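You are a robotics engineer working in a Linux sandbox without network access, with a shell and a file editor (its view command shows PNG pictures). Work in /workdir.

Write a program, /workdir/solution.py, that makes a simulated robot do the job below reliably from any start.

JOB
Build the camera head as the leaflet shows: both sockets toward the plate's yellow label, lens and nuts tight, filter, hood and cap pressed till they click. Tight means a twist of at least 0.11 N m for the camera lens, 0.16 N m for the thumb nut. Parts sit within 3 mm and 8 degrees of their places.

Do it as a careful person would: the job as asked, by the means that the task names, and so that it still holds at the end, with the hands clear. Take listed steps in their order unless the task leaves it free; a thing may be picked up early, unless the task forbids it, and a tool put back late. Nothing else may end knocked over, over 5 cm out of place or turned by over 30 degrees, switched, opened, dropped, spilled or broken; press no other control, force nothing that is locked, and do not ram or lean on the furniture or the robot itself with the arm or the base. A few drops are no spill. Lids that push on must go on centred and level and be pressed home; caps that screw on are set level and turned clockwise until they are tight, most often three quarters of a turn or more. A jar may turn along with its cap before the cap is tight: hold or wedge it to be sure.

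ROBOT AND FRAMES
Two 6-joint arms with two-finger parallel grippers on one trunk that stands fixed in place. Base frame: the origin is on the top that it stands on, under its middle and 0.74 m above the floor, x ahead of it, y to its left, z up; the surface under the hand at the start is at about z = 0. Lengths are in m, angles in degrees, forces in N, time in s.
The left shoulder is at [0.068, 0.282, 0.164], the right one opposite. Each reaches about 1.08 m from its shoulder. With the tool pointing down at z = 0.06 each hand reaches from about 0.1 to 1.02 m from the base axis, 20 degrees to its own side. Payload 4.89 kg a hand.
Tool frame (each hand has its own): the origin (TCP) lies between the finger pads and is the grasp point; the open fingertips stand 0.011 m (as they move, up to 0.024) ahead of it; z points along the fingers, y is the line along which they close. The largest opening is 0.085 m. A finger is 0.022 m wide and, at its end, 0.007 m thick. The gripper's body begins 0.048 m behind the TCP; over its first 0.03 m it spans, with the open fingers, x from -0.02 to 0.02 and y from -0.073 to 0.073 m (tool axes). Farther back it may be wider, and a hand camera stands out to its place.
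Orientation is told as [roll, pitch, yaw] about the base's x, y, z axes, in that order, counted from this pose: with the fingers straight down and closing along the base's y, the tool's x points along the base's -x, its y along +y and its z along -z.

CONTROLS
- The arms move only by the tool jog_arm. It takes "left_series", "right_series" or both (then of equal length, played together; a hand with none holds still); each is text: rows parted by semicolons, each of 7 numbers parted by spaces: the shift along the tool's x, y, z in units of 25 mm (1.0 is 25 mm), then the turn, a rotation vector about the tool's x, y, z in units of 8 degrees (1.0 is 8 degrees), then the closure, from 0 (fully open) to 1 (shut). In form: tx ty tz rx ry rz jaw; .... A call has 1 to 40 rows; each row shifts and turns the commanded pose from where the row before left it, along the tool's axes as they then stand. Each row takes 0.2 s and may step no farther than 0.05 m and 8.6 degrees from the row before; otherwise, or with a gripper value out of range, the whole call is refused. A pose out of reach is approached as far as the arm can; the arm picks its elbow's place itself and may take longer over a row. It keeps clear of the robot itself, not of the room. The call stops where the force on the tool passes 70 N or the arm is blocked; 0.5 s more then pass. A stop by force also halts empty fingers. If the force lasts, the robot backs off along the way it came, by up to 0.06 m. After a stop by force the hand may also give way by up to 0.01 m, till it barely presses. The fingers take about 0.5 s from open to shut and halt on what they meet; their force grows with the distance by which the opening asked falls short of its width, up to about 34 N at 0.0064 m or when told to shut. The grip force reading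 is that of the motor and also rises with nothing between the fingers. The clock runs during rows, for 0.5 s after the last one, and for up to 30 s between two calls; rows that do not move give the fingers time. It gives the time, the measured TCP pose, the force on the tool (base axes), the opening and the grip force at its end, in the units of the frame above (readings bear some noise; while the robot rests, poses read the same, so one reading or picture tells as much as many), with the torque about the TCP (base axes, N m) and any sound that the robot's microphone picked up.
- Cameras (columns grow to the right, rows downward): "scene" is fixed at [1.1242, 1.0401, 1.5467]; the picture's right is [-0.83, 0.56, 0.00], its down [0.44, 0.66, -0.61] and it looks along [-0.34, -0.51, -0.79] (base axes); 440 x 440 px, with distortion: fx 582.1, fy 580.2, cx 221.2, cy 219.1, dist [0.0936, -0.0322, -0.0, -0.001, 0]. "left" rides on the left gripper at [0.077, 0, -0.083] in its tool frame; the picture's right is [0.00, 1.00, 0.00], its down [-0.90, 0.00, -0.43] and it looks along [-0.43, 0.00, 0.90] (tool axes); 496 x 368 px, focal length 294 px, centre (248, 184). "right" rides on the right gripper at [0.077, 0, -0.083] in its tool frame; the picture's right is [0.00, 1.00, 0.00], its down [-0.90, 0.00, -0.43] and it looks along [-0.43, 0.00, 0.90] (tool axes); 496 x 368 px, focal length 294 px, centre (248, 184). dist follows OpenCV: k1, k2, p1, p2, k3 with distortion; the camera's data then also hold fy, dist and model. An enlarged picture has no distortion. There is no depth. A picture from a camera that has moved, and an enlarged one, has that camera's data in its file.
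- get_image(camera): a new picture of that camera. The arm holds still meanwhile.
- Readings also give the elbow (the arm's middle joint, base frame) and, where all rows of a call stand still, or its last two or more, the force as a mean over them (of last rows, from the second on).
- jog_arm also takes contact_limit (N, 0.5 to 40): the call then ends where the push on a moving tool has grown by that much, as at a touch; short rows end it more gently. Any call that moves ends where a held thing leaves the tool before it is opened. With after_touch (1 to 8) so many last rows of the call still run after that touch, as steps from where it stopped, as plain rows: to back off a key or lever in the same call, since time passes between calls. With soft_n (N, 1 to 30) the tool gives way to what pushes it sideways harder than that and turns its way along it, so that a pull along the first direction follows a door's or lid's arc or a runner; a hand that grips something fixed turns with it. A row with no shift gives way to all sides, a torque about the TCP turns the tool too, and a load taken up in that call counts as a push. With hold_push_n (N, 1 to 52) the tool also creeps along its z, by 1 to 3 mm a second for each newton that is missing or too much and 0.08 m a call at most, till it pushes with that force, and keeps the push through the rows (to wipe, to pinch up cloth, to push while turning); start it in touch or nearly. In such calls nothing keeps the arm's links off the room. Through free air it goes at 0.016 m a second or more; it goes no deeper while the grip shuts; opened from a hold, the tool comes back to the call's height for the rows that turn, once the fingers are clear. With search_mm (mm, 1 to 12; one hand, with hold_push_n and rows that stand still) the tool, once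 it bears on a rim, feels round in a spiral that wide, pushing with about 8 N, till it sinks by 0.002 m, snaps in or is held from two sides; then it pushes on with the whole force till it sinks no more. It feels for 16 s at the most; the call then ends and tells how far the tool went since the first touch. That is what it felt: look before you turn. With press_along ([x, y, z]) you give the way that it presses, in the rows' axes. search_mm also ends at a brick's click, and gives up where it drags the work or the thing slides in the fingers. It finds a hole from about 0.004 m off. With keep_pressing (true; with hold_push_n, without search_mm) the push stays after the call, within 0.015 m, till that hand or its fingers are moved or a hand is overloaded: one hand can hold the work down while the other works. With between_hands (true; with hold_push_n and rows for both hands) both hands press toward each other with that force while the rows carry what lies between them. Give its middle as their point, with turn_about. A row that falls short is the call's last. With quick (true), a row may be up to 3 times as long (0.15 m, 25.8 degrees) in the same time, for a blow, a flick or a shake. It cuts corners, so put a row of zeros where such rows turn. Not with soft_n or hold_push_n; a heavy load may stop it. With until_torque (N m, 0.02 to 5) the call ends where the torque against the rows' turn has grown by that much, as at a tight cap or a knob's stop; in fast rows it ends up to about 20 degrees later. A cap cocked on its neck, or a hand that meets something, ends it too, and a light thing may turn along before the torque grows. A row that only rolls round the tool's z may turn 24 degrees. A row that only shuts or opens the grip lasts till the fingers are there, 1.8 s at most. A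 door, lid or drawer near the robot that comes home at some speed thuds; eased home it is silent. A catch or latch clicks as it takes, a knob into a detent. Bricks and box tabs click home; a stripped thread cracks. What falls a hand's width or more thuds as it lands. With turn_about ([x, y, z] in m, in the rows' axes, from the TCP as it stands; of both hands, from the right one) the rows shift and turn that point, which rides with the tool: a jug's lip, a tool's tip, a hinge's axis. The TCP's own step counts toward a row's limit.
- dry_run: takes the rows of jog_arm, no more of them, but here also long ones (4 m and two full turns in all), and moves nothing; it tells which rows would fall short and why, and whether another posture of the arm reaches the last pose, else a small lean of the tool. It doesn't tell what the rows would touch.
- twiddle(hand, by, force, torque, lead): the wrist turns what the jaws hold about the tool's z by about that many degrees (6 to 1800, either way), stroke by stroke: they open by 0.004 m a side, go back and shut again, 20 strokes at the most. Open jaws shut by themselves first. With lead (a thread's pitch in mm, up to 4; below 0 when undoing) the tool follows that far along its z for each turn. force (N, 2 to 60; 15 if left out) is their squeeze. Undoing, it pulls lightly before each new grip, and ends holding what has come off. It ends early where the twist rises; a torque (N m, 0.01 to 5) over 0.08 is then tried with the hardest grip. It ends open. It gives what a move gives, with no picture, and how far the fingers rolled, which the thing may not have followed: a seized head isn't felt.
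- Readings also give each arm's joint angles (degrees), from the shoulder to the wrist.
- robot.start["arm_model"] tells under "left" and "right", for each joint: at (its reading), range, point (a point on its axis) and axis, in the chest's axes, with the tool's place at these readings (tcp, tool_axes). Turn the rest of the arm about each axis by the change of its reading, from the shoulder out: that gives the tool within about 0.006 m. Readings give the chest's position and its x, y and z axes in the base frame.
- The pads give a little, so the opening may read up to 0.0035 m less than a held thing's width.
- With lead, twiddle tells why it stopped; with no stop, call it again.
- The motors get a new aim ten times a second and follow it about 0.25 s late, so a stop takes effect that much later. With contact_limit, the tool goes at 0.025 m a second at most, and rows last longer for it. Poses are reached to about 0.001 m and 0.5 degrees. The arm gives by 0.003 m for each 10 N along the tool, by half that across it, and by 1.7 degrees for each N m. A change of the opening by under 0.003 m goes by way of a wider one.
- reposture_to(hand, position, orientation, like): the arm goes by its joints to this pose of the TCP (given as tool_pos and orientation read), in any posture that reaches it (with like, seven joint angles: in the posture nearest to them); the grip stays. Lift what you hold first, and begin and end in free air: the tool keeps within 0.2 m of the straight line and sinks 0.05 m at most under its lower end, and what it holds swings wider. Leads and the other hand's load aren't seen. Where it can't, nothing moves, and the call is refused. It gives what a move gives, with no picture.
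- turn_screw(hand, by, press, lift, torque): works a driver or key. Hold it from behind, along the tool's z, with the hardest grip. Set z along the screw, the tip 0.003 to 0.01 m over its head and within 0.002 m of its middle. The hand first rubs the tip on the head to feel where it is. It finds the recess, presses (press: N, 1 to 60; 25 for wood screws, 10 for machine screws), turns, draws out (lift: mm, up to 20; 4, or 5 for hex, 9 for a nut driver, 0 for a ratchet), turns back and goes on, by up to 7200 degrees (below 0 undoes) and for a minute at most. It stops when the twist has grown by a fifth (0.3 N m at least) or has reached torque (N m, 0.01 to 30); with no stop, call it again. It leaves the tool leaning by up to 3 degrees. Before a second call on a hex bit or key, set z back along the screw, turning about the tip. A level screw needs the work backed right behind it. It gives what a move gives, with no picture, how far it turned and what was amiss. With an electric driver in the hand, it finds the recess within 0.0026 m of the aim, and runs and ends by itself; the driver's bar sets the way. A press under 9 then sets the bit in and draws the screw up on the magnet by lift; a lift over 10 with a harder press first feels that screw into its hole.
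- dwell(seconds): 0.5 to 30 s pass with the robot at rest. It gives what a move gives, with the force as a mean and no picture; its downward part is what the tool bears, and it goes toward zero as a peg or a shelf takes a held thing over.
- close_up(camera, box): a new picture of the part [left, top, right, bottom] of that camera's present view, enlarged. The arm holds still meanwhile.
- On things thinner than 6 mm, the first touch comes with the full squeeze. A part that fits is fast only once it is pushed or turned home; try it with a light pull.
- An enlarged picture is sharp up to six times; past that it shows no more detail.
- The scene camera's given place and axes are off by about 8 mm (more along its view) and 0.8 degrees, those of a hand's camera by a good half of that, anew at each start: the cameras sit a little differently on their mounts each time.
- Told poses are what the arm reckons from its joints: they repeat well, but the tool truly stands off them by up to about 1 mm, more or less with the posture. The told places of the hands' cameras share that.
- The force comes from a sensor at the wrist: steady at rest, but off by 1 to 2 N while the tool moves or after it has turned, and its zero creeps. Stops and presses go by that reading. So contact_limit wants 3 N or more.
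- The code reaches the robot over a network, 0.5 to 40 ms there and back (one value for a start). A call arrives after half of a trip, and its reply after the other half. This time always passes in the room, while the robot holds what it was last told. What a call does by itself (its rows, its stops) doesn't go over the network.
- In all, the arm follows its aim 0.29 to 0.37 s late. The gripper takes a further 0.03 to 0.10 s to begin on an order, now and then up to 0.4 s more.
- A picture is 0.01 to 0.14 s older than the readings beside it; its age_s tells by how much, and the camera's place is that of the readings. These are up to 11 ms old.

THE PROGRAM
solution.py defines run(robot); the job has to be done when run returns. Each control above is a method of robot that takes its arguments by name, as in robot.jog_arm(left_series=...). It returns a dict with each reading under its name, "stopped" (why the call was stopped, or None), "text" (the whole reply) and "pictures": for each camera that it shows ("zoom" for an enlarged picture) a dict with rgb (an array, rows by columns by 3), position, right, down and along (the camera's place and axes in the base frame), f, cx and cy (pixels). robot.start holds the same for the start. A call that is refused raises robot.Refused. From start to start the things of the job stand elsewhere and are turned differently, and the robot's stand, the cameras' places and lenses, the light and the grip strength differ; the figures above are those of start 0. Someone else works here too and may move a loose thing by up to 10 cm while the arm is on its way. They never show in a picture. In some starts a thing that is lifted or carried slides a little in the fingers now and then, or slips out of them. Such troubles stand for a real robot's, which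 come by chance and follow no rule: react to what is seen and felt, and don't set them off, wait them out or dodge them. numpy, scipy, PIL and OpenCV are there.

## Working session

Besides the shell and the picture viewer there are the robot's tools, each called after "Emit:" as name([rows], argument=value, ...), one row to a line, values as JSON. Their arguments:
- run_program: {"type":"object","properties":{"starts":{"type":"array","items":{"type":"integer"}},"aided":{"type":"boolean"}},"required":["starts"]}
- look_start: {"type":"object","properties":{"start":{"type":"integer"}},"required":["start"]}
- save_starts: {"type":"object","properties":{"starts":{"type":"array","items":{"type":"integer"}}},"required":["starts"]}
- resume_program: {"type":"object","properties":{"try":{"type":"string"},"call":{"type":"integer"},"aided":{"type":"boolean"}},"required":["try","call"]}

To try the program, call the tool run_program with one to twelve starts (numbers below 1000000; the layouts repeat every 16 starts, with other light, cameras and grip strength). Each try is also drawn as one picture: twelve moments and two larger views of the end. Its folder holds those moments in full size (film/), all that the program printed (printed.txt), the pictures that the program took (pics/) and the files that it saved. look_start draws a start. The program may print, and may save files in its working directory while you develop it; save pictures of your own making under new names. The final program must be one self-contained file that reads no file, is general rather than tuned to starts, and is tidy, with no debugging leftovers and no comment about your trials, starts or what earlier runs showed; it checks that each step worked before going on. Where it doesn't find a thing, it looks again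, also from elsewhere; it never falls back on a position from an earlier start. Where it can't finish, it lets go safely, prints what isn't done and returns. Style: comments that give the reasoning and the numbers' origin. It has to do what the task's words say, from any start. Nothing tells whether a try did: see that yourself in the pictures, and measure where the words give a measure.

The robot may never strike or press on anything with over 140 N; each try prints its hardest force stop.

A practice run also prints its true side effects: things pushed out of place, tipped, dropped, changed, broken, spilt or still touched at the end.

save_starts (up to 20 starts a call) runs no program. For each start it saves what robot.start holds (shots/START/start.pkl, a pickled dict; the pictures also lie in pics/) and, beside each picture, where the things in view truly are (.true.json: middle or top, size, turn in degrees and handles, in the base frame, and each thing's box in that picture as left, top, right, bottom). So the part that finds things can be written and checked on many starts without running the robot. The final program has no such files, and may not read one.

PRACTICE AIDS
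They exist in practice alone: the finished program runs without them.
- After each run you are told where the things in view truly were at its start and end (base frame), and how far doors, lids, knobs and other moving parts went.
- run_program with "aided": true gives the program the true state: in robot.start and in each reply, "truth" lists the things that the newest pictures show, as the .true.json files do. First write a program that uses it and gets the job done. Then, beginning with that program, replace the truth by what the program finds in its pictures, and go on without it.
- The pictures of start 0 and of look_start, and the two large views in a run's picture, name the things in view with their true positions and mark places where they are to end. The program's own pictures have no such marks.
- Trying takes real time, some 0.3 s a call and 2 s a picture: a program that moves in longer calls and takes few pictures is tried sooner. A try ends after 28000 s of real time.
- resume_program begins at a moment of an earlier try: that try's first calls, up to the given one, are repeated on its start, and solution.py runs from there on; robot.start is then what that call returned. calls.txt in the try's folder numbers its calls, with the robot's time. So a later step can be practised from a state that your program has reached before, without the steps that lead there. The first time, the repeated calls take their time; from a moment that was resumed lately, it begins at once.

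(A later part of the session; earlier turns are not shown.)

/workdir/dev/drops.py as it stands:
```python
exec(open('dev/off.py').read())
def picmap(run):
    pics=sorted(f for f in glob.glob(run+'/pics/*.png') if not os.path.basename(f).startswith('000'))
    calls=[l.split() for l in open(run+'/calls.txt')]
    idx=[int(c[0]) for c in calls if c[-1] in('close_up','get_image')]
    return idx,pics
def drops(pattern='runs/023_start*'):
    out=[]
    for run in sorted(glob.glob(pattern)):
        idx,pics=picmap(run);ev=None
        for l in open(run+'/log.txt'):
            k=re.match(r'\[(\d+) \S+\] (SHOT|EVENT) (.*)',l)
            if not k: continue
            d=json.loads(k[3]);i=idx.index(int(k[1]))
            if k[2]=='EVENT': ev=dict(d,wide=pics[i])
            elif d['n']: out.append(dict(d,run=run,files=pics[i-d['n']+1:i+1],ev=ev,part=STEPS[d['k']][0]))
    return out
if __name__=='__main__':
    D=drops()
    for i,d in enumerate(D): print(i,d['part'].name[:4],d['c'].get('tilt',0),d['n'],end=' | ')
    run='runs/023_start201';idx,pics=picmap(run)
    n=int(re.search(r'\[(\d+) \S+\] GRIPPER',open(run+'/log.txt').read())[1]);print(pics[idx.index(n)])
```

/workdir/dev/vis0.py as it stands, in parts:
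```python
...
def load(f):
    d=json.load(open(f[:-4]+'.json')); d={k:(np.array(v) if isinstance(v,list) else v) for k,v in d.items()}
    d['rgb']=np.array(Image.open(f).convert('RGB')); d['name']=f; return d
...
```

```bash
cd /workdir && sed -n 1,340p src/f_job.py
```

```text
# ---------------------------------------------------------------- the bench

SURE = 0.6                # quality of a sighting: true parts reach 0.7 or more, look-alikes about 0.5
TOUCH = 5.0               # N: clear of the sensor's 2 N, and half of what pushes a part through the fingers
TRAVEL = 0.2              # m: at this height the empty fingers pass 30 mm over the finished head
BETWEEN = 0.1             # m: the y that parts the two hands' halves of the mat
TABLE_END = 0.7           # m: the x of the table's far edge
FENCE = span(-0.24, 0.48, 0.02)       # m: the leaflet stands somewhere across these y
LEAFLET_TOP, LEAFLET_LEAN = 0.27, 0.55        # its height (m), and how far it leans back for each unit of height


@dataclass(eq=False)
class Thing:
    part: Part
    pose: Pose = None         # where it stands upright; None while that is unknown
    seen: np.ndarray = None   # where it was when it got lost
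    fitted: bool = False

    def lose(self, where):
        self.pose, self.seen = None, where


class Bench:
    """What is known of the table, and how the hands get about on it, look round and carry things."""

    def __init__(self, robot):
        readings = dict(robot.start)
        self.left, self.right = Hand(robot, "left", readings), Hand(robot, "right", readings)
        self.plate = Thing(PLATE)
        self.things = [Thing(part) for part, _ in STEPS]
        self.fence = np.full(len(FENCE), 0.28)           # how far forward the leaflet's foot may be
        self.rack = []                                   # as posts
        self.surveyor = None                             # the hand that measured the plate last
        self.load = self.held = self.carrier = None      # the thing in a hand, its pose there, that hand
        self.failed = []                                 # tool poses at which a grip came to nothing

    # ------------------------------------------------------------ getting about

    def known(self, but=None):
        return [t for t in (self.plate, *self.things) if t.pose is not None and t not in (but, self.load)]

    def posts(self, but=None):
        """All that stands on the table, as upright cylinders (x, y, radius, bottom, top; mm)."""
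        posts = [(x, y, solid.radius, z + solid.z0, z + solid.z1) for thing in self.known(but)
                 for solid in thing.part.solids if solid.z1 > solid.z0
                 for x, y, z in [thing.pose(np.r_[solid.at, 0] * MM) / MM]]
        return np.array(posts + self.rack)

    def distances(self, points, posts):
        """How far (mm) each point is from each post and, in the last column, from the leaflet."""
        x, y, z = points.T[..., None]
        leaflet = np.maximum(0.87 * (x + LEAFLET_LEAN * z - np.interp(y, FENCE, self.fence)), z - LEAFLET_TOP)
        beside = np.hypot(x / MM - posts[:, 0], y / MM - posts[:, 1]) - posts[:, 2]
        return np.hstack([np.maximum(beside, np.maximum(z / MM - posts[:, 4], posts[:, 3] - z / MM)), leaflet / MM])

    def gaps(self, hand, pose, opening, posts):
        """The gap (mm) between a hand at a pose and each obstacle."""
        return np.minimum(self.distances(pose(hull(opening)), posts).min(0),
                          self.distances(hand.housings(pose), posts).min(0) - HOUSING / MM)

    def other(self, hand):
        return self.right if hand is self.left else self.left

    def nearer(self, place):
        return self.left if place[1] > BETWEEN else self.right

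    def travel(self, hand, goal, jaw=None):
        """Up, across and down; a load passes 20 mm over the studs and the hood."""
        level, here = TRAVEL, hand.pose
        if hand is self.carrier:
            points = self.held(cloud(self.load.part, 3)[0])
            level = (max(131, self.load.part.entry) + 20) * MM - min((points @ pose.R[2]).min() for pose in (here, goal))
            level = max(level, 0.17)
        path = [pose.shifted(UP * max(0, level - pose.p[2])) for pose in (here, goal)]
        stopped = hand.move(*path, goal, step=0.03, jaw=jaw)
        self.check_load()
        if stopped:
            raise Setback(f"the {hand.side} arm was stopped: {stopped}")
        hand.mend_aim()

    def park(self, hand):
        """Out of the other arm's way, where the camera overlooks this hand's half of the mat and the plate."""
        rest = vantage(0.49, BETWEEN + 0.33 * hand.sign, 0.5)
        if np.linalg.norm(hand.pose.p - rest.p) > 0.01:
            self.travel(hand, rest, jaw=0)

    def use(self, hand):
        self.park(self.other(hand))
        return hand

    def overlooks(self, first):
        """Takes the hands in turn to one place after another, and yields each with a wide view from there."""
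        for x, aside, z in ((0.49, 0.33, 0.5), (0.6, 0.12, 0.42), (0.42, 0.2, 0.42), (0.42, 0.48, 0.42)):
            for hand in (first, self.other(first)):
                self.travel(self.use(hand), vantage(x, BETWEEN + aside * hand.sign, z), jaw=0)
                yield hand, hand.look()

    # ------------------------------------------------------------ the first look round

    def prepare(self):
        self.find_plate()
        for hand in (self.left, self.right):
            for _ in range(3):
                self.travel(self.use(hand), tool(self.plate.pose.p + [0, 0.07 * hand.sign, TRAVEL]), jaw=0)
                plate = calibrate(hand, self.plate.pose)
                if plate is not None:
                    break
                self.find_plate()
            else:
                raise Setback(f"the {hand.side} camera's pictures do not agree on the plate")
            self.plate.pose = plate
        for hand, view in self.overlooks(self.right):      # a fingertip may hide a part in the first views
            hand.overview = hand.overview or view
            self.spot_parts(hand, view)
            if self.left.overview and all(thing.pose for thing in self.things):
                break
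        for hand in (self.right, self.left):
            self.spot_leaflet(hand.overview)
        tubes = sorted((t.pose.p[:2] / MM for t in self.known() if t.part is TUBE), key=lambda place: place[1])
        if tubes:       # their rack is a bar 36 mm wide with a short peg for each
            self.rack = ([(*place, 3.5, 0, 32) for place in tubes]
                         + [(*(tubes[0] + t * (tubes[-1] - tubes[0])), 20, 0, TUBE.stand) for t in span(-0.1, 1.1, 0.1)])

    def spot_parts(self, hand, view):
        """Seeks the parts that stand upright in a wide view, and proves each in a close one."""
        # The nuts have no colour to tell them by, so they come last, when all else is accounted for.
        for part in sorted({part for part, _ in STEPS}, key=lambda part: (part is NUT, -part.radius, part.name)):
            lost = [t for t in self.things if t.part is part and t.pose is None]
            under = view.camera.p * [1, 1, 0] + part.stand * MM * UP
            around = np.array([(part.radius + 25) * MM * heading(a) for a in range(0, 360, 10)])
            tries = len(lost) + 3
            for score, place in search(view, part.zones, under, (0.25, 0.4), max(1, part.radius / 25) * MM):
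                free = all(np.linalg.norm((t.pose.p - place)[:2]) / MM > 0.7 * t.part.radius + part.radius
                           for t in self.known())
                on_mat = view.sample("mat", place * [1, 1, 0] + around).mean() > 0.35
                if lost and tries and score > 0.55 and free and on_mat:
                    tries -= 1
                    pose, quality = sight(hand.look_at(part, upright(place), 40), part, place, 0.015)
                    log("spot", part.name, score, pose, quality)
                    if quality > SURE:
                        lost.pop(0).pose = pose

    def spot_leaflet(self, view):
        """Moves the fence forward wherever something unknown covers the mat at the near edge of the view."""
        self.hide_things(view, self.known())
        for i, y in enumerate(FENCE):
            places = grid(span(0.28, 0.38, 0.005), [y], [0])
            places = places[view.inside(view.pixels(places))]
            covered = places[np.cumprod(view.sample("mat", places) < 0.5) > 0] if len(places) else []
            if len(covered) and covered[0, 0] < 0.31:
                beside = slice(max(0, i - 1), i + 2)
                self.fence[beside] = np.maximum(self.fence[beside], covered[-1, 0] + 0.005)
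        log("fence", self.fence / MM)

    # ------------------------------------------------------------ the plate

    def find_plate(self):
        for hand, view in self.overlooks(self.right):
            for _, place in search(view, PLATE.zones, view.camera.p * [1, 1, 0], (0.25, 0.4), 3 * MM)[:2]:
                pose, quality = sight(hand.look_at(PLATE, upright(place), 40), PLATE, place, 0.015)
                log("find plate", pose, quality)
                if quality > 0.45:
                    return self.move_plate(pose)
        raise Setback("the plate is nowhere to be seen")

    def move_plate(self, pose):
        pose = upright(pose.p * [1, 1, 0], pose.yaw)
        for thing in self.things:
            if thing.fitted:
                thing.pose = pose @ self.plate.pose.inv() @ thing.pose
        self.plate.pose = pose

    def view_plate(self, hand):
        """Measures the plate from beside the label, where no fitted part hides it."""
        for _ in range(3):
            plate = self.plate.pose
            self.travel(self.use(hand), tool(plate([0.06, 0, TRAVEL + 0.02]), plate.yaw - 90 * hand.sign), jaw=0)
            pose, share = settle(hand.look_at(PLATE, plate, 10), PLATE, plate, 4.5)
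            log("plate", pose, share)
            if share > 0.35:      # the finished head leaves half of the outline in sight
                self.surveyor = hand
                return self.move_plate(pose)
            self.find_plate()
        raise Setback("the plate cannot be measured")

    def watch_plate(self, hand):
        """The resting hand checks that nobody has moved the plate while `hand` was on its way."""
        view = self.other(hand).look_at(PLATE, self.plate.pose, 10)
        pose, share = settle(view, PLATE, self.plate.pose)
        log("watch", pose, share)
        if share < 0.12 or np.linalg.norm(pose.p - self.plate.pose.p) > 5 * MM:
            self.surveyor = None
            raise Setback("the plate is not where it was")

    # ------------------------------------------------------------ lost parts

    def hide_things(self, view, things):
        hide(view, np.vstack([thing.pose(cloud(thing.part, 3)[0]) for thing in things]), 2.4)

    def mask(self, view, things):
        """The view with these things, the leaflet and the hand's own fingers left out."""
        self.hide_things(view, things)
        y, z = grid(span(FENCE[0], FENCE[-1], 0.01), span(0, 0.25, 0.01)).T
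        hide(view, np.column_stack([np.interp(y, FENCE, self.fence) - 0.012 - LEAFLET_LEAN * z, y, z]), 8)
        fingers = hull(85)[(np.abs(hull(85)[:, 1]) > 0.04) & (hull(85)[:, 2] > -0.05)]
        hide(view, (view.told @ HAND_CAMERA.inv())(fingers), 6)
        return view

    def examine(self, part, place):
        """Looks at a place from three sides for a part in any pose: (pose, quality)."""
        hand, posts = self.use(self.nearer(place)), self.posts()
        inward = (self.plate.pose.p - place) * [1, 1, 0]
        poses = [tool(place - back * heading(yaw) + UP * (TRAVEL - place[2] / 2), yaw)
                 for yaw in range(0, 360, 15) for back in (0.07, 0, -0.07)]
        poses = [pose for pose in poses if hand.reaches(pose) and self.gaps(hand, pose, 85, posts).min() > 12]

        def merit(pose):
            """Far from the eyes already chosen, but not where the head may block the view."""
            eye = pose(HAND_CAMERA.p)
            across = max(0, (eye - place) @ inward / (inward @ inward + 1e-6)) * (np.linalg.norm(inward) < 0.13)
            return min(np.linalg.norm(eye - other) for other in eyes) - 0.1 * across

        eyes, chosen, views = [place + 0.27 * UP], [], []
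        while poses and len(chosen) < 3:
            chosen.append(max(poses, key=merit))
            eyes = [pose(HAND_CAMERA.p) for pose in chosen]
        # On top of the head the part is seen against the fitted ones, so only its own kind is masked there.
        things = [t for t in self.known() if place[2] < 0.05 or t.part is part or t is self.plate]
        for pose in sorted(chosen, key=hand.wrist):
            self.travel(hand, pose, jaw=0)
            views.append(self.mask(hand.look(place, part.size + 60), things))
        found = locate(views, part, place) if views else (None, 0)
        log("examine", part.name, place / MM, *found)
        return found

    def find(self, thing):
        """The pose of a lost thing, however it lies."""
        part, seen = thing.part, self.plate.pose.p if thing.seen is None else thing.seen
        best, tried = (None, SURE - 0.1), []
        for n, (_, view) in enumerate(self.overlooks(self.nearer(seen))):
            places = suspects(self.mask(view, self.known()), part, seen)
            if n == 1 and self.things[0].fitted:      # it may also have come to rest on the head
                top = max(t.pose.p[2] + t.part.height * MM for t in self.things if t.fitted)
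                places += [self.plate.pose(at + top * UP) for at in [MIDDLE] + [0.75 * stud for stud in STUDS]]
            while places:
                place = places.pop(0)
                if all(np.linalg.norm(place - other) > 0.015 for other in tried):
                    tried.append(place)
                    pose, quality = self.examine(part, place)
                    if quality > SURE + 0.05:
                        return pose
                    if quality > SURE - 0.2:      # it may have lain at the pictures' edge
                        places.insert(0, pose(part.middle))
                    best = max(best, (pose, quality), key=lambda found: found[1])
            if n % 2 and best[0] is not None:
                return best[0]
        raise Setback(f"the {part.name} is nowhere to be seen")

    def stand_up(self, thing):
        """Finds a lost thing and handles it until it stands upright where the fingers can take it."""
        part, pose = thing.part, self.find(thing)
        for _ in range(5):
            hand, posts = self.nearer(pose.p), self.posts()
            stand = min((0, part.stand), key=lambda z: abs(pose.p[2] / MM - z))
            standing = upright(pose.p * [1, 1, 0] + stand * MM * UP, pose.yaw)
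            if (pose.tilt < 5 and np.linalg.norm(standing.p - pose.p) < 3 * MM and
                    any(self.gaps(hand, standing @ grip, part.width + GAP, posts).min() > 5 for grip in grips(part))):
                thing.pose = standing
                return
            thing.lose(pose(part.middle))
            self.regrip(thing, pose)
            pose, quality = self.examine(part, thing.seen)
            if quality < SURE - 0.1:
                pose = self.find(thing)
        raise Setback(f"the {part.name} will not stand upright")

    def way_in(self, hand, goal, opening, posts):
        """The direction from which the fingers can come to a pose, and the gaps on that way; or None."""
        if not hand.reaches(goal, 160) or any(np.allclose(goal.R, other.R, atol=0.3) and
                                              np.allclose(goal.p, other.p, atol=0.01) for other in self.failed):
            return None
        near = self.gaps(hand, goal, opening, posts)
        solid = posts * [1, 1, 1, 0, 1]       # what overhangs is in the way from above
        for back in (UP, -goal.R[:, 2]) if near.min() > 1 else ():
            gap = np.minimum(near, self.gaps(hand, goal.shifted(0.05 * (back if back is not UP else MIDDLE)), opening, solid))
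            if gap.min() > 1:
                return back, gap

    def regrip(self, thing, pose):
        """Takes a thing that lies askew or hemmed in and sets it on the open mat, as near upright as may be."""
        part, posts, plan = thing.part, self.posts(), (-np.inf,)
        opening = part.width + GAP + 2
        hands = [hand for hand in (self.left, self.right) if (pose.p[1] - BETWEEN) * hand.sign > -0.08]
        for merit, grip, rest in regrips(part, pose):
            if merit < plan[0]:
                break
            for hand in hands if not in_the_way(part, grip) else ():
                way = self.way_in(hand, pose @ grip, opening, posts)
                if way and merit - crowding(way[1]) > plan[0] and (room := self.room(hand, part, rest, grip, pose.p)):
                    plan = merit - crowding(way[1]), hand, grip, way[0], room
        if len(plan) == 1:
            return self.shove(part, pose, hands)
        _, hand, grip, back, room = plan
        goal = pose @ grip
        log("regrip", part.name, plan[0], hand.side, "lean", 180 - goal.tilt, 180 - room.tilt, "tilt", pose.tilt, (room @ grip.inv()).tilt, "room", room.p / MM, "wrist", hand.wrist(goal), hand.wrist(room))
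        self.failed.append(goal)
        self.travel(self.use(hand), goal.shifted(0.06 * back), jaw=closure(opening))
        if hand.move(goal, step=0.004, contact_limit=TOUCH):      # at the very end this is the table
            hand.move(hand.pose.shifted(MM * back))
        taken = np.linalg.norm(hand.pose.p - goal.p) < 5 * MM
        if taken:
            hand.still(2, jaw=SHUT)
            taken = abs(hand.opening - part.width) < 4
        if taken:
            self.load, self.held, self.carrier = thing, Pose(R=grip.R.T) @ Pose(-grip.p), hand
            caught = hand.move(goal.shifted(0.06 * back), step=0.006, contact_limit=12)
            self.check_load()
            if not caught:
                self.failed.pop()
                return self.put_down(room)
            hand.move(goal, step=0.004, contact_limit=TOUCH)
            self.let_go()
        hand.still(jaw=closure(opening))
        hand.move(goal.shifted(0.06 * back), step=0.02)
        raise Setback(f"the {part.name} could not be taken up")

    def shove(self, part, pose, hands):
        """Pushes a part that the fingers cannot get round by 40 mm toward the open."""
        posts, points, plan = self.posts(), pose(cloud(part, 3)[0]), (-np.inf,)
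        for ahead, start in shoves(part, pose):
            # It may slide along what it touches, but not run into it, nor toward the table's edge.
            way = np.array([self.distances(points + s * MM * ahead, posts).min(0) for s in (0, 8, 20, 40)])
            deeper = np.maximum(0, np.minimum(way[0], 0) - way)
            merit = np.minimum(way[-1], 30).sum() - 10 * deeper.sum()
            if merit < plan[0] or deeper.max() > 8 or ahead[0] > 0 and pose.p[0] > TABLE_END - 0.08:
                continue
            for hand in hands:
                ways = [self.way_in(hand, start.shifted(s * MM * ahead), 0, posts) for s in (0, 20, 40)]
```

```bash
cd /workdir && sed -n 341,661p src/f_job.py; cat dev/dbg.py dev/x11.py dev/t18.py
```

```text
                if all(ways):
                    plan = max(plan, (merit - crowding(ways[0][1]), hand, start, ahead, ways[0][0]), key=lambda p: p[0])
        if len(plan) == 1:
            raise Setback(f"the fingers cannot get at the {part.name}")
        _, hand, start, ahead, back = plan
        log("shove", part.name, hand.side, start, ahead)
        self.failed.append(start)
        self.travel(self.use(hand), start.shifted(0.06 * back), jaw=SHUT)
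        if not hand.move(start, step=0.004, contact_limit=TOUCH):
            hand.move(start.shifted(0.042 * ahead), step=0.003, contact_limit=TOUCH)
            hand.move(hand.pose.shifted(-0.004 * ahead))
        hand.move(hand.pose.shifted(0.06 * back), step=0.02)

    # ------------------------------------------------------------ carrying

    def check_load(self):
        thing, hand = self.load, self.carrier
        if thing and hand.opening < thing.part.width - 4:
            hand.still(3)
            if hand.opening > 3:
                raise Setback(f"the {thing.part.name} has swung round in the fingers")
            thing.lose(hand.pose.p)
            self.load = self.held = self.carrier = None
            raise Setback(f"the {thing.part.name} slipped out of the fingers")

    def let_go(self):
        # Inside the ring light there is room for only 5 mm before the finger meets the filter.
        hand, thing = self.carrier, self.load
        thing.lose((hand.pose @ self.held)(thing.part.middle))
        self.load = self.held = self.carrier = None
        hand.still(jaw=closure(thing.part.width + (4 if thing.part.by_wall else GAP)))

    def rise(self, hand):
        hand.move(hand.pose.shifted(max(0.02, TRAVEL - hand.pose.p[2]) * UP), step=0.02)

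    def room(self, hand, part, rest, grip, near):
        """A tool pose that sets a part down as `rest` on bare mat, far from other things and the edge; or None."""
        posts, view = self.posts(), hand.overview
        spots = grid(span(0.38, 0.58, 0.025), BETWEEN + hand.sign * span(0.1, 0.6, 0.025), [0])
        around = spots[:, None] + [r * heading(a) for r in (0.03, 0.06, 0.09) for a in range(0, 360, 30)]
        uv = view.pixels(around)
        bare = np.maximum(view.sample("mat", around), (np.abs(uv - view.centre) < view.centre).all(-1) & ~view.inside(uv))
        free = (np.linalg.norm(spots[:, None, :2] / MM - posts[:, :2], axis=2) - posts[:, 2]).min(1) - part.size / 2
        merit = np.minimum(free, 110) - 50 * np.linalg.norm(spots - near, axis=1) - 500 * (1 - bare.mean(1))
        for spot in spots[np.argsort(-merit)[:8]]:
            poses = [upright(spot, yaw) @ Pose(-rest(part.middle) * [1, 1, 0]) @ rest @ grip for yaw in range(0, 360, 15)]
            # With the wrist a quarter turn round, the next grip is in its range from either side.
            for pose in sorted(poses, key=lambda pose: abs(abs(hand.wrist(pose)) - 70)):
                if hand.reaches(pose, 150) and self.gaps(hand, pose, part.width + GAP, posts).min() > 10:
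                    return pose

    def put_down(self, goal):
        """Sets the load on the mat by touch, with the tool at about this pose."""
        hand = self.carrier
        self.travel(hand, goal.shifted(0.03 * UP))
        hand.move(goal.shifted(-0.008 * UP), step=0.002, contact_limit=TOUCH - 1)
        self.let_go()
        self.rise(hand)

    def unload(self):
        """Sets the load down as it hangs."""
        hand, part = self.carrier, self.load.part
        R = (hand.pose @ self.held).R
        rest = Pose(-UP * (cloud(part, 3)[0] @ R[2]).min(), R)
        room = self.room(hand, part, rest, self.held.inv(), hand.pose.p)
        if room is None:
            raise Setback(f"there is no room to set the {part.name} down")
        self.put_down(room)


# ---------------------------------------------------------------- the job

PITCH = 1.0               # mm a turn, of both threads
TRIES = 6                 # for each step


class Job(Bench):
    def seats(self, part, spot):
        """The poses in which a part may sit: any turn if it is round, else as its symmetry allows."""
        return [self.plate.pose @ upright(spot + part.seat * MM * UP, yaw)
                for yaw in np.arange(0, 360, part.period if part.marks else 5)]

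    def ease(self, hand, pose, part, posts):
        """How good a tool pose is: room round the hand counts most, then the shorter turn of the wrist."""
        if not hand.reaches(pose):
            return -np.inf
        return -crowding(self.gaps(hand, pose, part.width + GAP, posts)) - abs(hand.wrist(pose) - hand.wrist(hand.pose)) / 200

    def posts_round(self, spot):
        """The posts but for those on a seat's own axis, which pass between the fingers."""
        posts = self.posts()
        return posts[np.linalg.norm(posts[:, :2] - self.plate.pose(spot)[:2] / MM, axis=1) > 5]

    def fetch(self, thing, spot):
        """Takes an upright thing in the grip that suits both where it stands and where it goes."""
        part = thing.part
        hand = self.use(self.nearer(thing.pose.p))
        if hand is not self.surveyor:       # the two arms' frames differ by up to 1 mm, more than some seats allow
            self.view_plate(hand)
        opening, posts = part.width + GAP, self.posts(but=thing)

        def merit(grip):
            ease = self.ease(hand, thing.pose @ grip, part, posts)
            if part.marks:      # its turn in the fingers decides how the hand must stand over the plate
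                ease += max(self.ease(hand, seat @ grip, part, self.posts_round(spot)) for seat in self.seats(part, spot))
            return ease

        grip, known = max(grips(part), key=merit), thing.pose
        log("fetch", part.name, thing.pose, "yaw", tool_yaw(thing.pose @ grip), "merit", merit(grip), "clear", self.gaps(hand, thing.pose @ grip, opening, posts).min())
        self.travel(hand, (known @ grip).shifted(0.06 * UP), jaw=closure(opening))
        thing.lose(known.p)
        pose, quality = sight(hand.look_at(part, known), part, known.p, 0.01, known.yaw)
        log("sight", pose, quality)
        if quality < SURE - 0.1:
            raise Setback(f"the {part.name} is not where it was")
        goal = pose @ grip if part.marks else upright(pose.p, known.yaw) @ grip
        hand.move(goal.shifted((part.height - part.tips + 12) * MM * UP), step=0.02)
        if hand.move(goal, step=0.004, contact_limit=TOUCH):
            raise Setback(f"the fingers met something over the {part.name}")
        hand.still(2, jaw=SHUT)
        pose, share = settle(hand.look_at(part, pose), part, pose)
        log("gripped", pose, share)
        if abs(hand.opening - part.width) > 3 or share < 0.25:
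            hand.still(jaw=closure(opening))
            raise Setback(f"the {part.name} did not come between the fingers")
        self.load, self.held, self.carrier = thing, hand.pose.inv() @ pose, hand
        return hand

    def look_at_load(self):
        self.check_load()
        held = measure_hold(self.carrier, self.load.part, self.held)
        if held is None:
            raise Setback(f"the {self.load.part.name} lies askew in the fingers")
        self.held = held

    def foot(self):
        """The height of the load's foot, in mm."""
        return (self.carrier.pose @ self.held).p[2] / MM

    def insert(self, hand, spot):
        """Brings the load onto its seat, or onto the start of its thread or catch. Returns the seat."""
        part, posts = self.load.part, self.posts_round(spot)

        def merit(seat):
            pose = seat @ self.held.inv()
            if part.torque:     # the first stroke must be long enough to catch the thread
                return -abs(hand.wrist(pose) - (WRIST_END - 15))
            return self.ease(hand, pose, part, posts)

        seat = max(self.seats(part, spot), key=merit)
        log("insert", part.name, seat, "yaw", tool_yaw(seat @ self.held.inv()), "merit", merit(seat), "clear", self.gaps(hand, seat @ self.held.inv(), part.width + GAP, posts).min())

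        def over(foot, aside=MIDDLE):
            return (seat @ self.held.inv()).shifted((foot - part.seat) * MM * UP + aside)

        self.travel(hand, over(max(131, part.entry) + 20))
        self.watch_plate(hand)
        hand.move(over(part.entry + 18), step=0.02)
        # Should it land on the rim, it tries the aim once more and then six places 1.2 mm round it.
        for aside in [MIDDLE, MIDDLE] + [1.2 * MM * heading(a) for a in (0, 180, 60, 240, 120, 300)]:
            self.look_at_load()
            hand.mend_aim()
            hand.move(over(part.entry + 5, aside), step=0.004)
            if self.lower(hand, over, aside):
                return seat
            hand.move(over(part.entry + 12), step=0.006)
        self.surveyor = None
        raise Setback(f"the {part.name} does not go onto its seat")

    def lower(self, hand, over, aside):
        """Lowers the load by touch; tells whether it went in."""
        part = self.load.part
        hand.heard = ""
        past_rim = max(part.seat - 2, part.entry - 8)
        stopped = hand.move(over(past_rim, aside), step=0.002, contact_limit=TOUCH)
        self.check_load()
        log("lower", self.foot())
        if part.torque:
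            self.look_at_load()
            return bool(stopped) and self.foot() < part.entry + 2
        if part.rim:
            if "snap" not in hand.heard:
                hand.move(over(part.seat - 4, aside), step=0.002, contact_limit=9)
            self.check_load()
            log("pressed", self.foot(), hand.heard)
            return "snap" in hand.heard or self.foot() < min(part.entry - 3, part.seat + 4.5)
        # Once past the rim the seat guides it; the hand yields to a sideways push by the arm's 0.15 mm a newton.
        for _ in range(4):
            if stopped:
                if self.foot() > part.seat + 1.5:
                    self.look_at_load()
                if self.foot() < part.seat + 1.5:
                    return True
                if self.foot() > part.entry - 2:
                    return False
                aside = aside + 0.15 * MM * hand.read("ft_force") * [1, 1, 0]
            if self.foot() > part.seat + 12:
                stopped = hand.move(over(part.seat + 6, aside), step=0.005, contact_limit=TOUCH + 2)
                if stopped:
                    continue
            stopped = hand.move(over(part.seat - 2, aside), step=0.002, contact_limit=TOUCH + 2) or "at the end"
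            self.check_load()
            log("lowered", self.foot())
        return self.foot() < part.seat + 3

    def start_thread(self, hand, seat):
        """Catches the thread with one long stroke round the part's own axis, pressing about 2 N."""
        start, axis = hand.aim.shifted(hand.offset), Pose(seat.p)
        stroke = hand.wrist(start) + WRIST_END - 10
        hand.move(*[(axis @ upright(MIDDLE, -a) @ axis.inv() @ start).shifted(-(0.6 + PITCH * a / 360) * MM * UP)
                    for a in np.linspace(0, stroke, int(stroke / 7.8) + 2)[1:]])
        self.check_load()

    def tighten(self, hand, part, foot):
        """Lets twiddle run a part down whose foot is at a point on its thread, and pull it tight."""
        goal = tool(foot + (part.tips + tip_ahead(part.width)) * MM * UP, tool_yaw(hand.pose))
        if hand.move(goal, step=0.004, contact_limit=2 * TOUCH):
            raise Setback(f"the fingers met something over the {part.name}")
        for _ in range(3):
            # A third more than asked allows for the sensor.
            stopped = hand.call("twiddle", hand=hand.side, by=1200, force=20, torque=1.33 * part.torque, lead=PITCH)["stopped"]
            hand.jaw, hand.aim = closure(hand.opening), hand.reading
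            if stopped:
                break
        if "torque asked" not in (stopped or ""):
            raise Setback(f"the {part.name} did not come tight: {stopped}")

    def press(self, hand, part, seat):
        """Presses on the part's rim with both fingertips until it clicks, or is felt to be home already."""
        pose = tool(seat.p + (part.height + tip_ahead(part.rim)) * MM * UP, tool_yaw(hand.pose))
        hand.move(pose.shifted(0.02 * UP), step=0.02)
        hand.still(jaw=closure(part.rim))
        hand.move(pose.shifted(0.008 * UP), step=0.006)
        for force in (12, 25, 38):
            hand.move(pose.shifted(-(1 + 0.3 * force) * MM * UP), step=0.002, contact_limit=force)
            log("press", force, (hand.pose.p - pose.p) / MM, hand.heard)
            if "snap" in hand.heard:
                return
        if hand.pose.p[2] - pose.p[2] > 1.2 * MM:
            raise Setback(f"the {part.name} did not click")

    def sitting(self, hand, part, spot):
        """Looks whether a part sits on its seat's axis, at whatever height: its pose, or None."""
        self.view_plate(hand)
        seat = self.seats(part, spot)[0]
        view = hand.look_at(part, seat)
        poses = [seat.shifted(z * MM * UP) for z in span(-3, 20, 0.5)]
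        guess = poses[scan(view, part.outline, poses, 0.5).argmax()]
        pose, share = fit_pose([view], part.outline, guess, (0.4, 0.4, 2, 0.3, 0.3, 2 if part.marks else 0.01), (1, 0.5, 0.4))
        if part is CAMERA and not shows_socket(view, pose):      # its outline is square; only the socket tells its turn
            share = 0
        log("sitting", part.name, (pose.p - seat.p) / MM, wrap(pose.yaw - seat.yaw), share)
        return pose if share > 0.4 and np.linalg.norm((pose.p - seat.p)[:2]) < 2.5 * MM else None

    def fit(self, thing, spot):
        """One try at a step; it takes the thing up from wherever the last try left it."""
        part, hand, pose = thing.part, self.surveyor or self.right, None
        if thing.pose is None and thing.seen is not None and np.linalg.norm((thing.seen - self.plate.pose(spot))[:2]) < 0.06:
            pose = self.sitting(hand, part, spot)
        if pose is None:
            if thing.pose is None:
                self.stand_up(thing)
            hand = self.fetch(thing, spot)
            pose = self.insert(hand, spot)
            if part.torque:
                self.start_thread(hand, pose)
                pose = pose.shifted((min(self.foot(), part.entry - 1) - part.seat) * MM * UP)
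            self.let_go()
        elif part.torque or part.rim:
            grip = max(grips(part), key=lambda grip: self.ease(hand, pose @ grip, part, self.posts_round(spot)))
            self.travel(hand, (pose @ grip).shifted(0.04 * UP), jaw=closure(part.width + GAP))
            hand.heard = ""
        if part.torque:
            self.tighten(hand, part, pose.p)
        if part.rim and "snap" not in hand.heard:
            self.press(hand, part, self.seats(part, spot)[0])
        self.rise(hand)
        pose = self.sitting(hand, part, spot)
        seat = self.seats(part, spot)[0]
        if pose is None:
            raise Setback(f"the {part.name} is not on its seat")
        if abs(pose.p[2] - seat.p[2]) > 2.5 * MM or part.marks and abs(wrap(pose.yaw - seat.yaw)) > 20:
            thing.pose = None if part.torque or part.rim else pose      # a loose part is lifted and set anew
            raise Setback(f"the {part.name} does not sit right")
        thing.pose, thing.fitted = seat, True

    def clear_hands(self):
        """Sets down what is held and takes both hands away; a slip on the way only empties the hand sooner."""
        for _ in range(3):
            try:
                if self.load:
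                    self.unload()
                for hand in sorted((self.left, self.right), key=lambda hand: hand.pose.p[2]):
                    self.park(hand)
                return
            except Setback as setback:
                print(f"While clearing the hands, {setback}.")

    def build(self):
        self.prepare()
        for number, (thing, (_, spot)) in enumerate(zip(self.things, STEPS), 1):
            for _ in range(TRIES):
                try:
                    self.fit(thing, spot)
                    break
                except Setback as setback:
                    log("SETBACK", setback)
                    print(f"Step {number}: {setback}.")
                    self.clear_hands()
            else:
                raise Setback(f"step {number} failed {TRIES} times")


def run(robot):
    job = Job(robot)
    try:
        job.build()
        print("The camera head is built.")
    except Setback as setback:
        print(f"Gave up: {setback}. Not fitted: {', '.join(t.part.name for t in job.things if not t.fitted)}.")
    job.clear_hands()


def _f(a):
    if isinstance(a, Pose):
        return f"<{(a.p/MM).round(1).tolist()} r{Rotation.from_matrix(a.R).as_rotvec(degrees=True).round(1).tolist()}>"
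    if isinstance(a, np.ndarray): return str(a.round(2).tolist())
    if isinstance(a, (float, np.floating)): return f"{a:.2f}"
    if isinstance(a, (list, tuple)): return "(" + " ".join(_f(b) for b in a) + ")"
    return str(a)
_state = {"n": 0, "t": 0}
def _w(*a):
    with open("log.txt", "a") as f: print(*a, file=f)
def log(*a): _w(f"[{_state['n']} {_state['t']}]", *[_f(b) for b in a])
_call = Hand.call
def call(self, control, **arguments):
    r = _call(self, control, **arguments)
    _state["n"] += 1; _state["t"] = r.get("t", _state["t"])
    if "truth" in r: _state["truth"] = r["truth"]
    extra = [l for l in r["text"].split("\n") if l.startswith(("heard", "stopped", "fingers", "row", "note", "fell"))]
    if control not in ("get_image", "close_up"):
        opt = {k: v for k, v in arguments.items() if not k.endswith("series")}
        p = self.pose
        _w(f"    ({_state['n']} {r['t']}) {self.side[0]} {control[:3]}{opt if opt else ''} p={_f((p.p/MM).round(1))} o={_f(self.read('orientation'))} F={_f(self.read('ft_force'))} w={self.opening:.1f}", " | ".join(e[:110] for e in extra), r["text"].replace("\n"," ")[:0] if control!="twiddle" else "T="+_f(self.read("torque")))
    return r
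Hand.call = call

# harness: the real job with forced drops
P_DROP, ONLY = 0.35, None
NM={'head plate':PLATE,'inspection camera':CAMERA,'camera lens':LENS,'lens filter':FILTER,'lens hood':HOOD,'lens cap':CAP,'spacer tube':TUBE,'line laser':LASER,'thumb nut':NUT,'ring light':RING,'diffuser ring':DIFFUSER}
def truth():
    T=_state.get("truth",[])
    T=T["things"] if isinstance(T,dict) and "things" in T else T
    if isinstance(T,dict): T=sum((v if isinstance(v,list) else v.get("things",[]) for v in T.values()),[])
    return T
_ex=Bench.examine
def examine(self,part,place):
    r=_ex(self,part,place)
    log("  truth",[(np.array(t["centre"])/MM,t.get("tilt",0)) for t in truth() if NM.get(t["name"]) is part and np.linalg.norm(np.array(t["centre"])-place)<.08], "got", (r[0](part.middle)/MM, r[0].tilt) if r[0] else None)
    return r
Bench.examine=examine
_ins,_jog=Job.insert,Hand.jog
def insert(self,hand,spot):
    if not hasattr(self,'rng'): self.rng=np.random.default_rng(int(self.plate.pose.p[0]*1e7)%100000); self.done=set()
    k=self.things.index(self.load)
    if k not in self.done and self.rng.random()<P_DROP and (ONLY is None or k in ONLY):
        _state['drop']=(self.rng.uniform(.2,.97),closure(self.load.part.width+10))
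    self.done.add(k)
    return _ins(self,hand,spot)
def jog(self,rows,**o):
    if 'drop' in _state:
        u,j=_state.pop('drop');i=int(u*len(rows));rows=[list(r) for r in rows[:i+3]]
        for r in rows[i:]: r[6]=j
        log("FORCED DROP",i)
        rows+=[[0]*6+[j]]*2+[[0]*6+[1]]*4
    return _jog(self,rows,**o)
Job.insert,Hand.jog=insert,jog
src=open('dev/t4.py').read().split("from multiprocessing")[0]
exec(src)
b=Job(NS(start=st))
def upper(hand,pose):
    e,n=heading(hand.azimuth(pose)),heading(hand.azimuth(pose)+90)
    W=hand.housings(pose)[2]-hand.shoulder;d=np.linalg.norm(W)
    th=np.arctan2(W[2],W@e)+np.arccos(np.clip((.425**2+d*d-.392**2)/(2*.425*d),-1,1))
    return hand.shoulder-hand.sign*.138*n+np.outer(span(0,.425,.0125),np.cos(th)*e+np.sin(th)*UP),np.degrees(th)
print(upper(b.left,b.left.reading)[0][-1])
for run in sorted(glob.glob('runs/02[56]*')):
    txt=open(run+'/log.txt').read()
    f=np.array(eval(re.findall(r'fence (\[.*\])',txt)[-1]))*MM
    F=FENCE if len(f)==len(FENCE) else None
    k=np.where(f>.28)[0]
    if len(k)<5: print(run,'nofence');continue
    k=k[1:-2];a,c=np.polyfit(F[k],f[k]-.008,1);nrm=np.array([1,-a,0])/np.hypot(1,a)
    hi=F[k[-1]]+.025;ys=span(F[k[0]]-.1,hi,.005)
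    edge=np.column_stack([a*ys+c,ys,0*ys])-.148*nrm+.265*UP
    out=[];reg=False
    for l in txt.split('\n'):
        if l.startswith('['):
            if re.search(r'\] (regrip|shove)',l): reg=True
            if re.search(r'\] (fetch|examine)',l): reg=False
        m=re.match(r' +\((\d+) \S+\) (\w) \w+.*? p=(\[.*?\]) o=(\[.*?\])',l)
        if not m: continue
        h=b.left if m[2]=='l' else b.right
        P=Pose(np.array(eval(m[3]))*MM,Rotation.from_euler('xyz',eval(m[4]),degrees=True).as_matrix()@FINGERS_DOWN)
        pts,th=upper(h,P);out.append((round(np.linalg.norm(pts[:,None]-edge,axis=2).min()/MM),int(m[1]),m[2],round(th),reg))
    print(run[-3:],'nominal',min(o for o in out if not o[4])[:4],'regrip',[o[:4] for o in sorted(o for o in out if o[4])[:2]])
```

```bash
cd /workdir && export OMP_NUM_THREADS=1 OPENBLAS_NUM_THREADS=1; python3 - <<'E'
import pickle,json,glob
st=pickle.load(open(sorted(glob.glob('shots/*/start.pkl'))[0],'rb'))
print(json.dumps(st['arm_model']['left']))
print({k:v for k,v in st.items() if k not in('pictures','arm_model','text')})
for d in sorted(glob.glob('shots/*'),key=lambda s:int(s.split('/')[1])):
    for f in glob.glob(d+'/**/*scene.true.json',recursive=True)+glob.glob(d+'/*scene.true.json'):
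        T=json.load(open(f))
        T=T['things'] if isinstance(T,dict) and 'things' in T else T
        for t in T:
            if 'leaf' in t['name'] or 'sheet' in t['name'] or 'instr' in t['name']: print(d,t)
        break
E
grep -n -B6 -A12 "blocked" runs/026_start307/log.txt | cut -c1-260; ls runs/026_start307 runs/026_start307/film
```

```text
{"at": [-3.09, -10.6, 0.0, 114.65, 104.14, 89.96, -3.11], "range": [[-170.0, 170.0], [-95.0, 112.0], [0.0, 0.0], [2.0, 164.0], [-66.0, 273.0], [-170.0, 170.0], [-175.0, 175.0]], "point": [[0.06, 0.42, 0.0], [0.0674, 0.2822, 0.0], [0.0674, 0.2822, 0.0], [-0.0177, 0.4088, 0.4178], [0.362, 0.4293, 0.3226], [0.3689, 0.3025, 0.3226], [0.4689, 0.3078, 0.2228]], "axis": [[0.0, 0.0, -1.0], [-0.0539, 0.9985, 0.0], [0.0, 0.0, 0.0], [-0.0539, 0.9985, 0.0], [0.0539, -0.9985, 0.0], [0.9985, 0.0539, 0.0015], [-0.0016, 0.0006, 1.0]], "slides": [false, false, false, false, false, false, false], "tcp": [0.4691, 0.3077, 0.0807], "tool_axes": [[-1.0, 0.0004, -0.0016], [0.0004, 1.0, -0.0006], [0.0016, -0.0006, -1.0]]}
{'stopped': None, 't': 0.0, 'left_tool_pos': [0.469, 0.3077, 0.2448], 'left_orientation': [0.0, -0.1, 0.0], 'left_ft_force': [0.0, 0.0, 0.0], 'left_torque': [0.0, 0.0, 0.0], 'left_opening': 0.0852, 'left_finger_force': 0.0, 'left_joint angles': [-3.1, -10.6, 0.0, 114.7, 104.1, 90.0, -3.1], 'left_elbow': [-0.0179, 0.4089, 0.5819], 'right_tool_pos': [0.5498, -0.1116, 0.2653], 'right_orientation': [-0.1, 0.0, 0.0], 'right_ft_force': [0.0, 0.0, 0.0], 'right_torque': [0.0, 0.0, 0.0], 'right_opening': 0.0852, 'right_finger_force': 0.1, 'right_joint angles': [18.8, 10.6, 0.0, 90.3, 101.0, 90.1, 18.8], 'right_elbow': [0.1319, -0.388, 0.5821], 'chest position': [0.0001, -0.0, 0.1639], 'chest axes': [[1.0, 0.0, 0.0], [0.0, 1.0, 0.0], [0.0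, 0.0, 1.0]]}
529-    (472 1296.2) l jog p=[556.1, 321.8, 207.7] o=[0.1, -0.3, -0.1] F=[-1.1, -2.7, -1.9] w=85.1  
530-    (474 1301.6) l jog p=[694.0, 303.3, 208.4] o=[0.1, 0.0, 165.0] F=[-5.1, -9.2, -4.5] w=85.1  
531-[475 1301.6] locate nut ((1335.13 179.95 0.90) (1319.15 179.98 0.89) (1311.29 179.97 0.89) (1297.97 179.96 0.89) (1170.60 178.41 0.90) (977.95 172.89 0.83) (830.10 1.56 0.83) (749.93 165.68 0.73) (732.50 0.02 0.70) (650.53 156.45 0.70) (630.53 152.43 0.69)
532-[475 1301.6] examine nut [626.0, 321.22, 15.0] <[627.8, 320.3, 14.0] r[-165.1, 71.7, -0.1]> 0.90
533-[475 1301.6]   truth (([627.0, 321.0, 7.0] 180)) got ([627.77, 320.33, 7.01] 179.95)
534-[475 1301.6] regrip nut -92.53 left lean 64.96 25.00 tilt 179.95 90.00 room [571.81, 339.19, 27.72] wrist 5.84 -76.67
535:    (476 1311.6) l jog p=[646.0, 324.9, 202.2] o=[-0.8, 60.1, 32.5] F=[-1.2, -7.0, -4.6] w=35.3 stopped in row 22 (left hand): the arm was blocked (upper arm on something outside); the commanded pose is now 
536:[476 1311.6] SETBACK the left arm was stopped: stopped in row 22 (left hand): the arm was blocked (upper arm on something outside); the commanded pose is now the measured one
537-    (477 1314.5) l jog p=[538.8, 428.3, 399.4] o=[0.2, 15.6, 0.6] F=[-0.6, -3.8, -2.7] w=85.1  
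538-    (478 1315.8) l jog p=[540.8, 430.4, 399.3] o=[0.2, 15.6, 0.1] F=[-1.2, -3.8, -2.5] w=85.1  
539-    (480 1319.9) l jog p=[626.3, 393.0, 207.2] o=[0.1, 0.0, -90.0] F=[1.0, 1.8, 1.0] w=85.1  
540-    (482 1323.6) l jog p=[555.9, 322.5, 207.2] o=[0.0, -0.1, 0.0] F=[-1.1, -2.7, -1.3] w=85.1  
541-    (484 1329.0) l jog p=[693.6, 304.4, 206.2] o=[0.0, -0.4, 165.0] F=[-5.0, -8.8, -5.0] w=85.1  
542-[485 1329.0] locate nut ((1298.13 179.98 0.89) (1281.40 179.99 0.88) (1273.16 179.99 0.88) (1140.98 179.39 0.89) (1095.85 179.29 0.87) (859.42 0.26 0.84) (845.41 1.40 0.83) (844.05 0.02 0.77) (814.96 0.01 0.75) (621.75 146.39 0.69) (599.37 31.96 0.70) (588
543-[485 1329.0] examine nut [626.0, 322.86, 15.0] <[628.0, 320.3, 14.0] r[39.8, 175.5, -0.0]> 0.89
544-[485 1329.0]   truth (([627.0, 321.0, 7.0] 180)) got ([627.96, 320.25, 7.0] 179.98)
545-[485 1329.0] regrip nut -92.54 left lean 65.00 25.00 tilt 179.98 90.00 room [571.81, 339.19, 27.72] wrist 13.08 -76.67
546-    (486 1339.8) l jog p=[639.6, 331.6, 83.3] o=[0.1, 65.0, 44.5] F=[-1.4, -7.6, -4.0] w=35.3  
547-    (487 1343.5) l jog{'contact_limit': 5.0} p=[639.4, 331.8, 23.3] o=[0.1, 64.9, 44.5] F=[-0.1, 0.0, -0.3] w=35.3  
548-    (488 1345.2) l jog p=[639.4, 331.9, 23.3] o=[0.1, 64.9, 44.5] F=[0.2, 0.7, 0.3] w=24.1  
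runs/026_start307:
calls.txt
film
film.png
log.txt
pics
printed.txt
solution.py

runs/026_start307/film:
00_0s.png
01_45s.png
02_74s.png
03_121s.png
04_289s.png
05_404s.png
06_507s.png
07_715s.png
08_1059s.png
09_1486s.png
10_1685s.png
11_1948s.png
```

```bash
cd /workdir && ls shots/0 shots/0/* | head -20; python3 - <<'E'
import json,glob
f=glob.glob('/workdir/shots/3/**/*scene.true.json',recursive=True)[0]
T=json.load(open(f))
print(type(T), list(T)[:5] if isinstance(T,dict) else len(T))
T=T['things'] if isinstance(T,dict) and 'things' in T else T
for t in T: print(t['name'], {k:v for k,v in t.items() if k not in ('name',)} if t['name'] not in ('thumb nut','spacer tube','line laser') else '')
E
sed -n 470,480p runs/026_start307/calls.txt | cut -c1-300; grep fence runs/026_start307/log.txt; cat dev/t4.py | head -30
```

```text
shots/0/start.pkl

shots/0:
pics
start.pkl

shots/0/pics:
000_left.json
000_left.png
000_left.true.json
000_right.json
000_right.png
000_right.true.json
000_scene.json
000_scene.png
000_scene.true.json
<class 'dict'> ['time_s', 'things']
head plate {'centre': [0.49, 0.109, 0.065], 'size': [0.16, 0.16, 0.131], 'yaw': 114.0, 'tilt': 0, 'foot_top_z': [0.0, 0.131], 'box': [190, 182, 248, 253]}
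inspection camera {'centre': [0.465, -0.054, 0.024], 'size': [0.044, 0.058, 0.048], 'yaw': 98.0, 'tilt': 0, 'foot_top_z': [0.0, 0.048], 'box': [169, 190, 190, 214]}
line laser 
line laser 
spacer tube 
spacer tube 
spacer tube 
ring light {'centre': [0.471, 0.307, 0.009], 'size': [0.128, 0.146, 0.018], 'yaw': 80.0, 'tilt': 0, 'foot_top_z': [0.0, 0.018], 'box': [258, 241, 307, 278]}
diffuser ring {'centre': [0.473, 0.509, 0.005], 'size': [0.128, 0.126, 0.009], 'yaw': 87.0, 'tilt': 0, 'foot_top_z': [0.0, 0.009], 'box': [325, 275, 379, 317]}
camera lens {'centre': [0.508, -0.14, 0.023], 'size': [0.036, 0.036, 0.045], 'yaw': 74.0, 'tilt': 0, 'foot_top_z': [0.0, 0.045], 'box': [140, 190, 153, 208]}
lens filter {'centre': [0.527, -0.268, 0.008], 'size': [0.039, 0.039, 0.016], 'yaw': 106.0, 'tilt': 0, 'foot_top_z': [0.0, 0.016], 'box': [104, 187, 118, 198]}
lens hood {'centre': [0.597, -0.205, 0.016], 'size': [0.043, 0.043, 0.032], 'yaw': 117.0, 'tilt': 0, 'foot_top_z': [0.0, 0.032], 'box': [100, 200, 117, 218]}
lens cap {'centre': [0.557, -0.058, 0.006], 'size': [0.051, 0.051, 0.012], 'yaw': 68.0, 'tilt': 0, 'foot_top_z': [0.0, 0.012], 'box': [148, 216, 166, 230]}
thumb nut 
thumb nut 
thumb nut 
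470 1292.5 s jog_arm
471 1292.5 s close_up
472 1296.2 s jog_arm
473 1296.2 s close_up
474 1301.6 s jog_arm
475 1301.6 s close_up
476 1311.6 s jog_arm
477 1314.5 s jog_arm
478 1315.8 s jog_arm
479 1315.8 s get_image
480 1319.9 s jog_arm
[49 58.2] fence [280.0, 280.0, 280.0, 280.0, 280.0, 280.0, 280.0, 280.0, 280.0, 280.0, 290.0, 295.0, 300.0, 305.0, 305.0, 310.0, 315.0, 320.0, 325.0, 330.0, 330.0, 330.0, 280.0, 280.0, 280.0, 280.0, 280.0, 280.0, 280.0, 280.0, 280.0, 280.0, 280.0, 280.0, 280.0, 280.0, 280.0]
[49 58.2] fence [280.0, 280.0, 280.0, 280.0, 280.0, 280.0, 280.0, 280.0, 280.0, 280.0, 290.0, 295.0, 300.0, 305.0, 310.0, 315.0, 320.0, 325.0, 330.0, 335.0, 340.0, 345.0, 345.0, 350.0, 350.0, 350.0, 315.0, 280.0, 280.0, 280.0, 280.0, 280.0, 280.0, 280.0, 280.0, 280.0, 280.0]
exec(open('dev/drops.py').read().split("if __name__")[0])
exec(open('src/d_cal.py').read()+open('src/f_job.py').read())
import pickle
from types import SimpleNamespace as NS
cv2.setNumThreads(1)
D=drops()
st=pickle.load(open(sorted(glob.glob('shots/*/start.pkl'))[0],'rb'))
class Stop(Exception): pass
def bench(d):
    b=Job(NS(start=st)); M=mounts(d['run'])
    idx,pics=picmap(d['run'])
    for t in d['ev']['T']:
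        if t['name'] not in NM or t.get('tilt',0)>3 or (t['name']==d['c']['name'] and np.linalg.norm(np.subtract(t['centre'],d['c']['centre']))<.011): continue
        po=foot(t);p=NM[t['name']]
        if p is PLATE: b.plate.pose=po; continue
        po.p[2]=t['centre'][2]-p.height/2*MM
        [x for x in b.things if x.part is p and x.pose is None][0].pose=po
    b.rack=[(400,y,3.5,0,32) for y in(-225,-170,-115)]+[(400,y,20,0,8) for y in range(-236,-103,11)]
    return b,M
def case(i):
    d=D[i];b,M=bench(d);part=d['part'];c=np.array(d['c']['centre'])
    if b.plate.pose is None: return f"{i} noplate"
    w=view(d['ev']['wide'],M[d['ev']['side']]);b.spot_leaflet(w)
    b.left.overview=b.right.overview=w
    S=suspects(b.mask(view(d['ev']['wide'],M[d['ev']['side']]),b.known()),part,np.array(d['ev']['at']))
    e=[round(np.linalg.norm((s-c)[:2])/MM) for s in S]
    s=f"{i} {part.name[:4]} {d['c'].get('tilt',0)} susp {e}"
    if len(sys.argv)>1 and sys.argv[1]=='s': return s if not e or e[0]>25 else None
    g=mat_balance(load(d['ev']['wide'])['rgb'])
    po,q=locate([b.mask(view(f,M[d['side']],g),b.known()) for f in d['files']],part,c*[1,1,0]+.015*UP)
```

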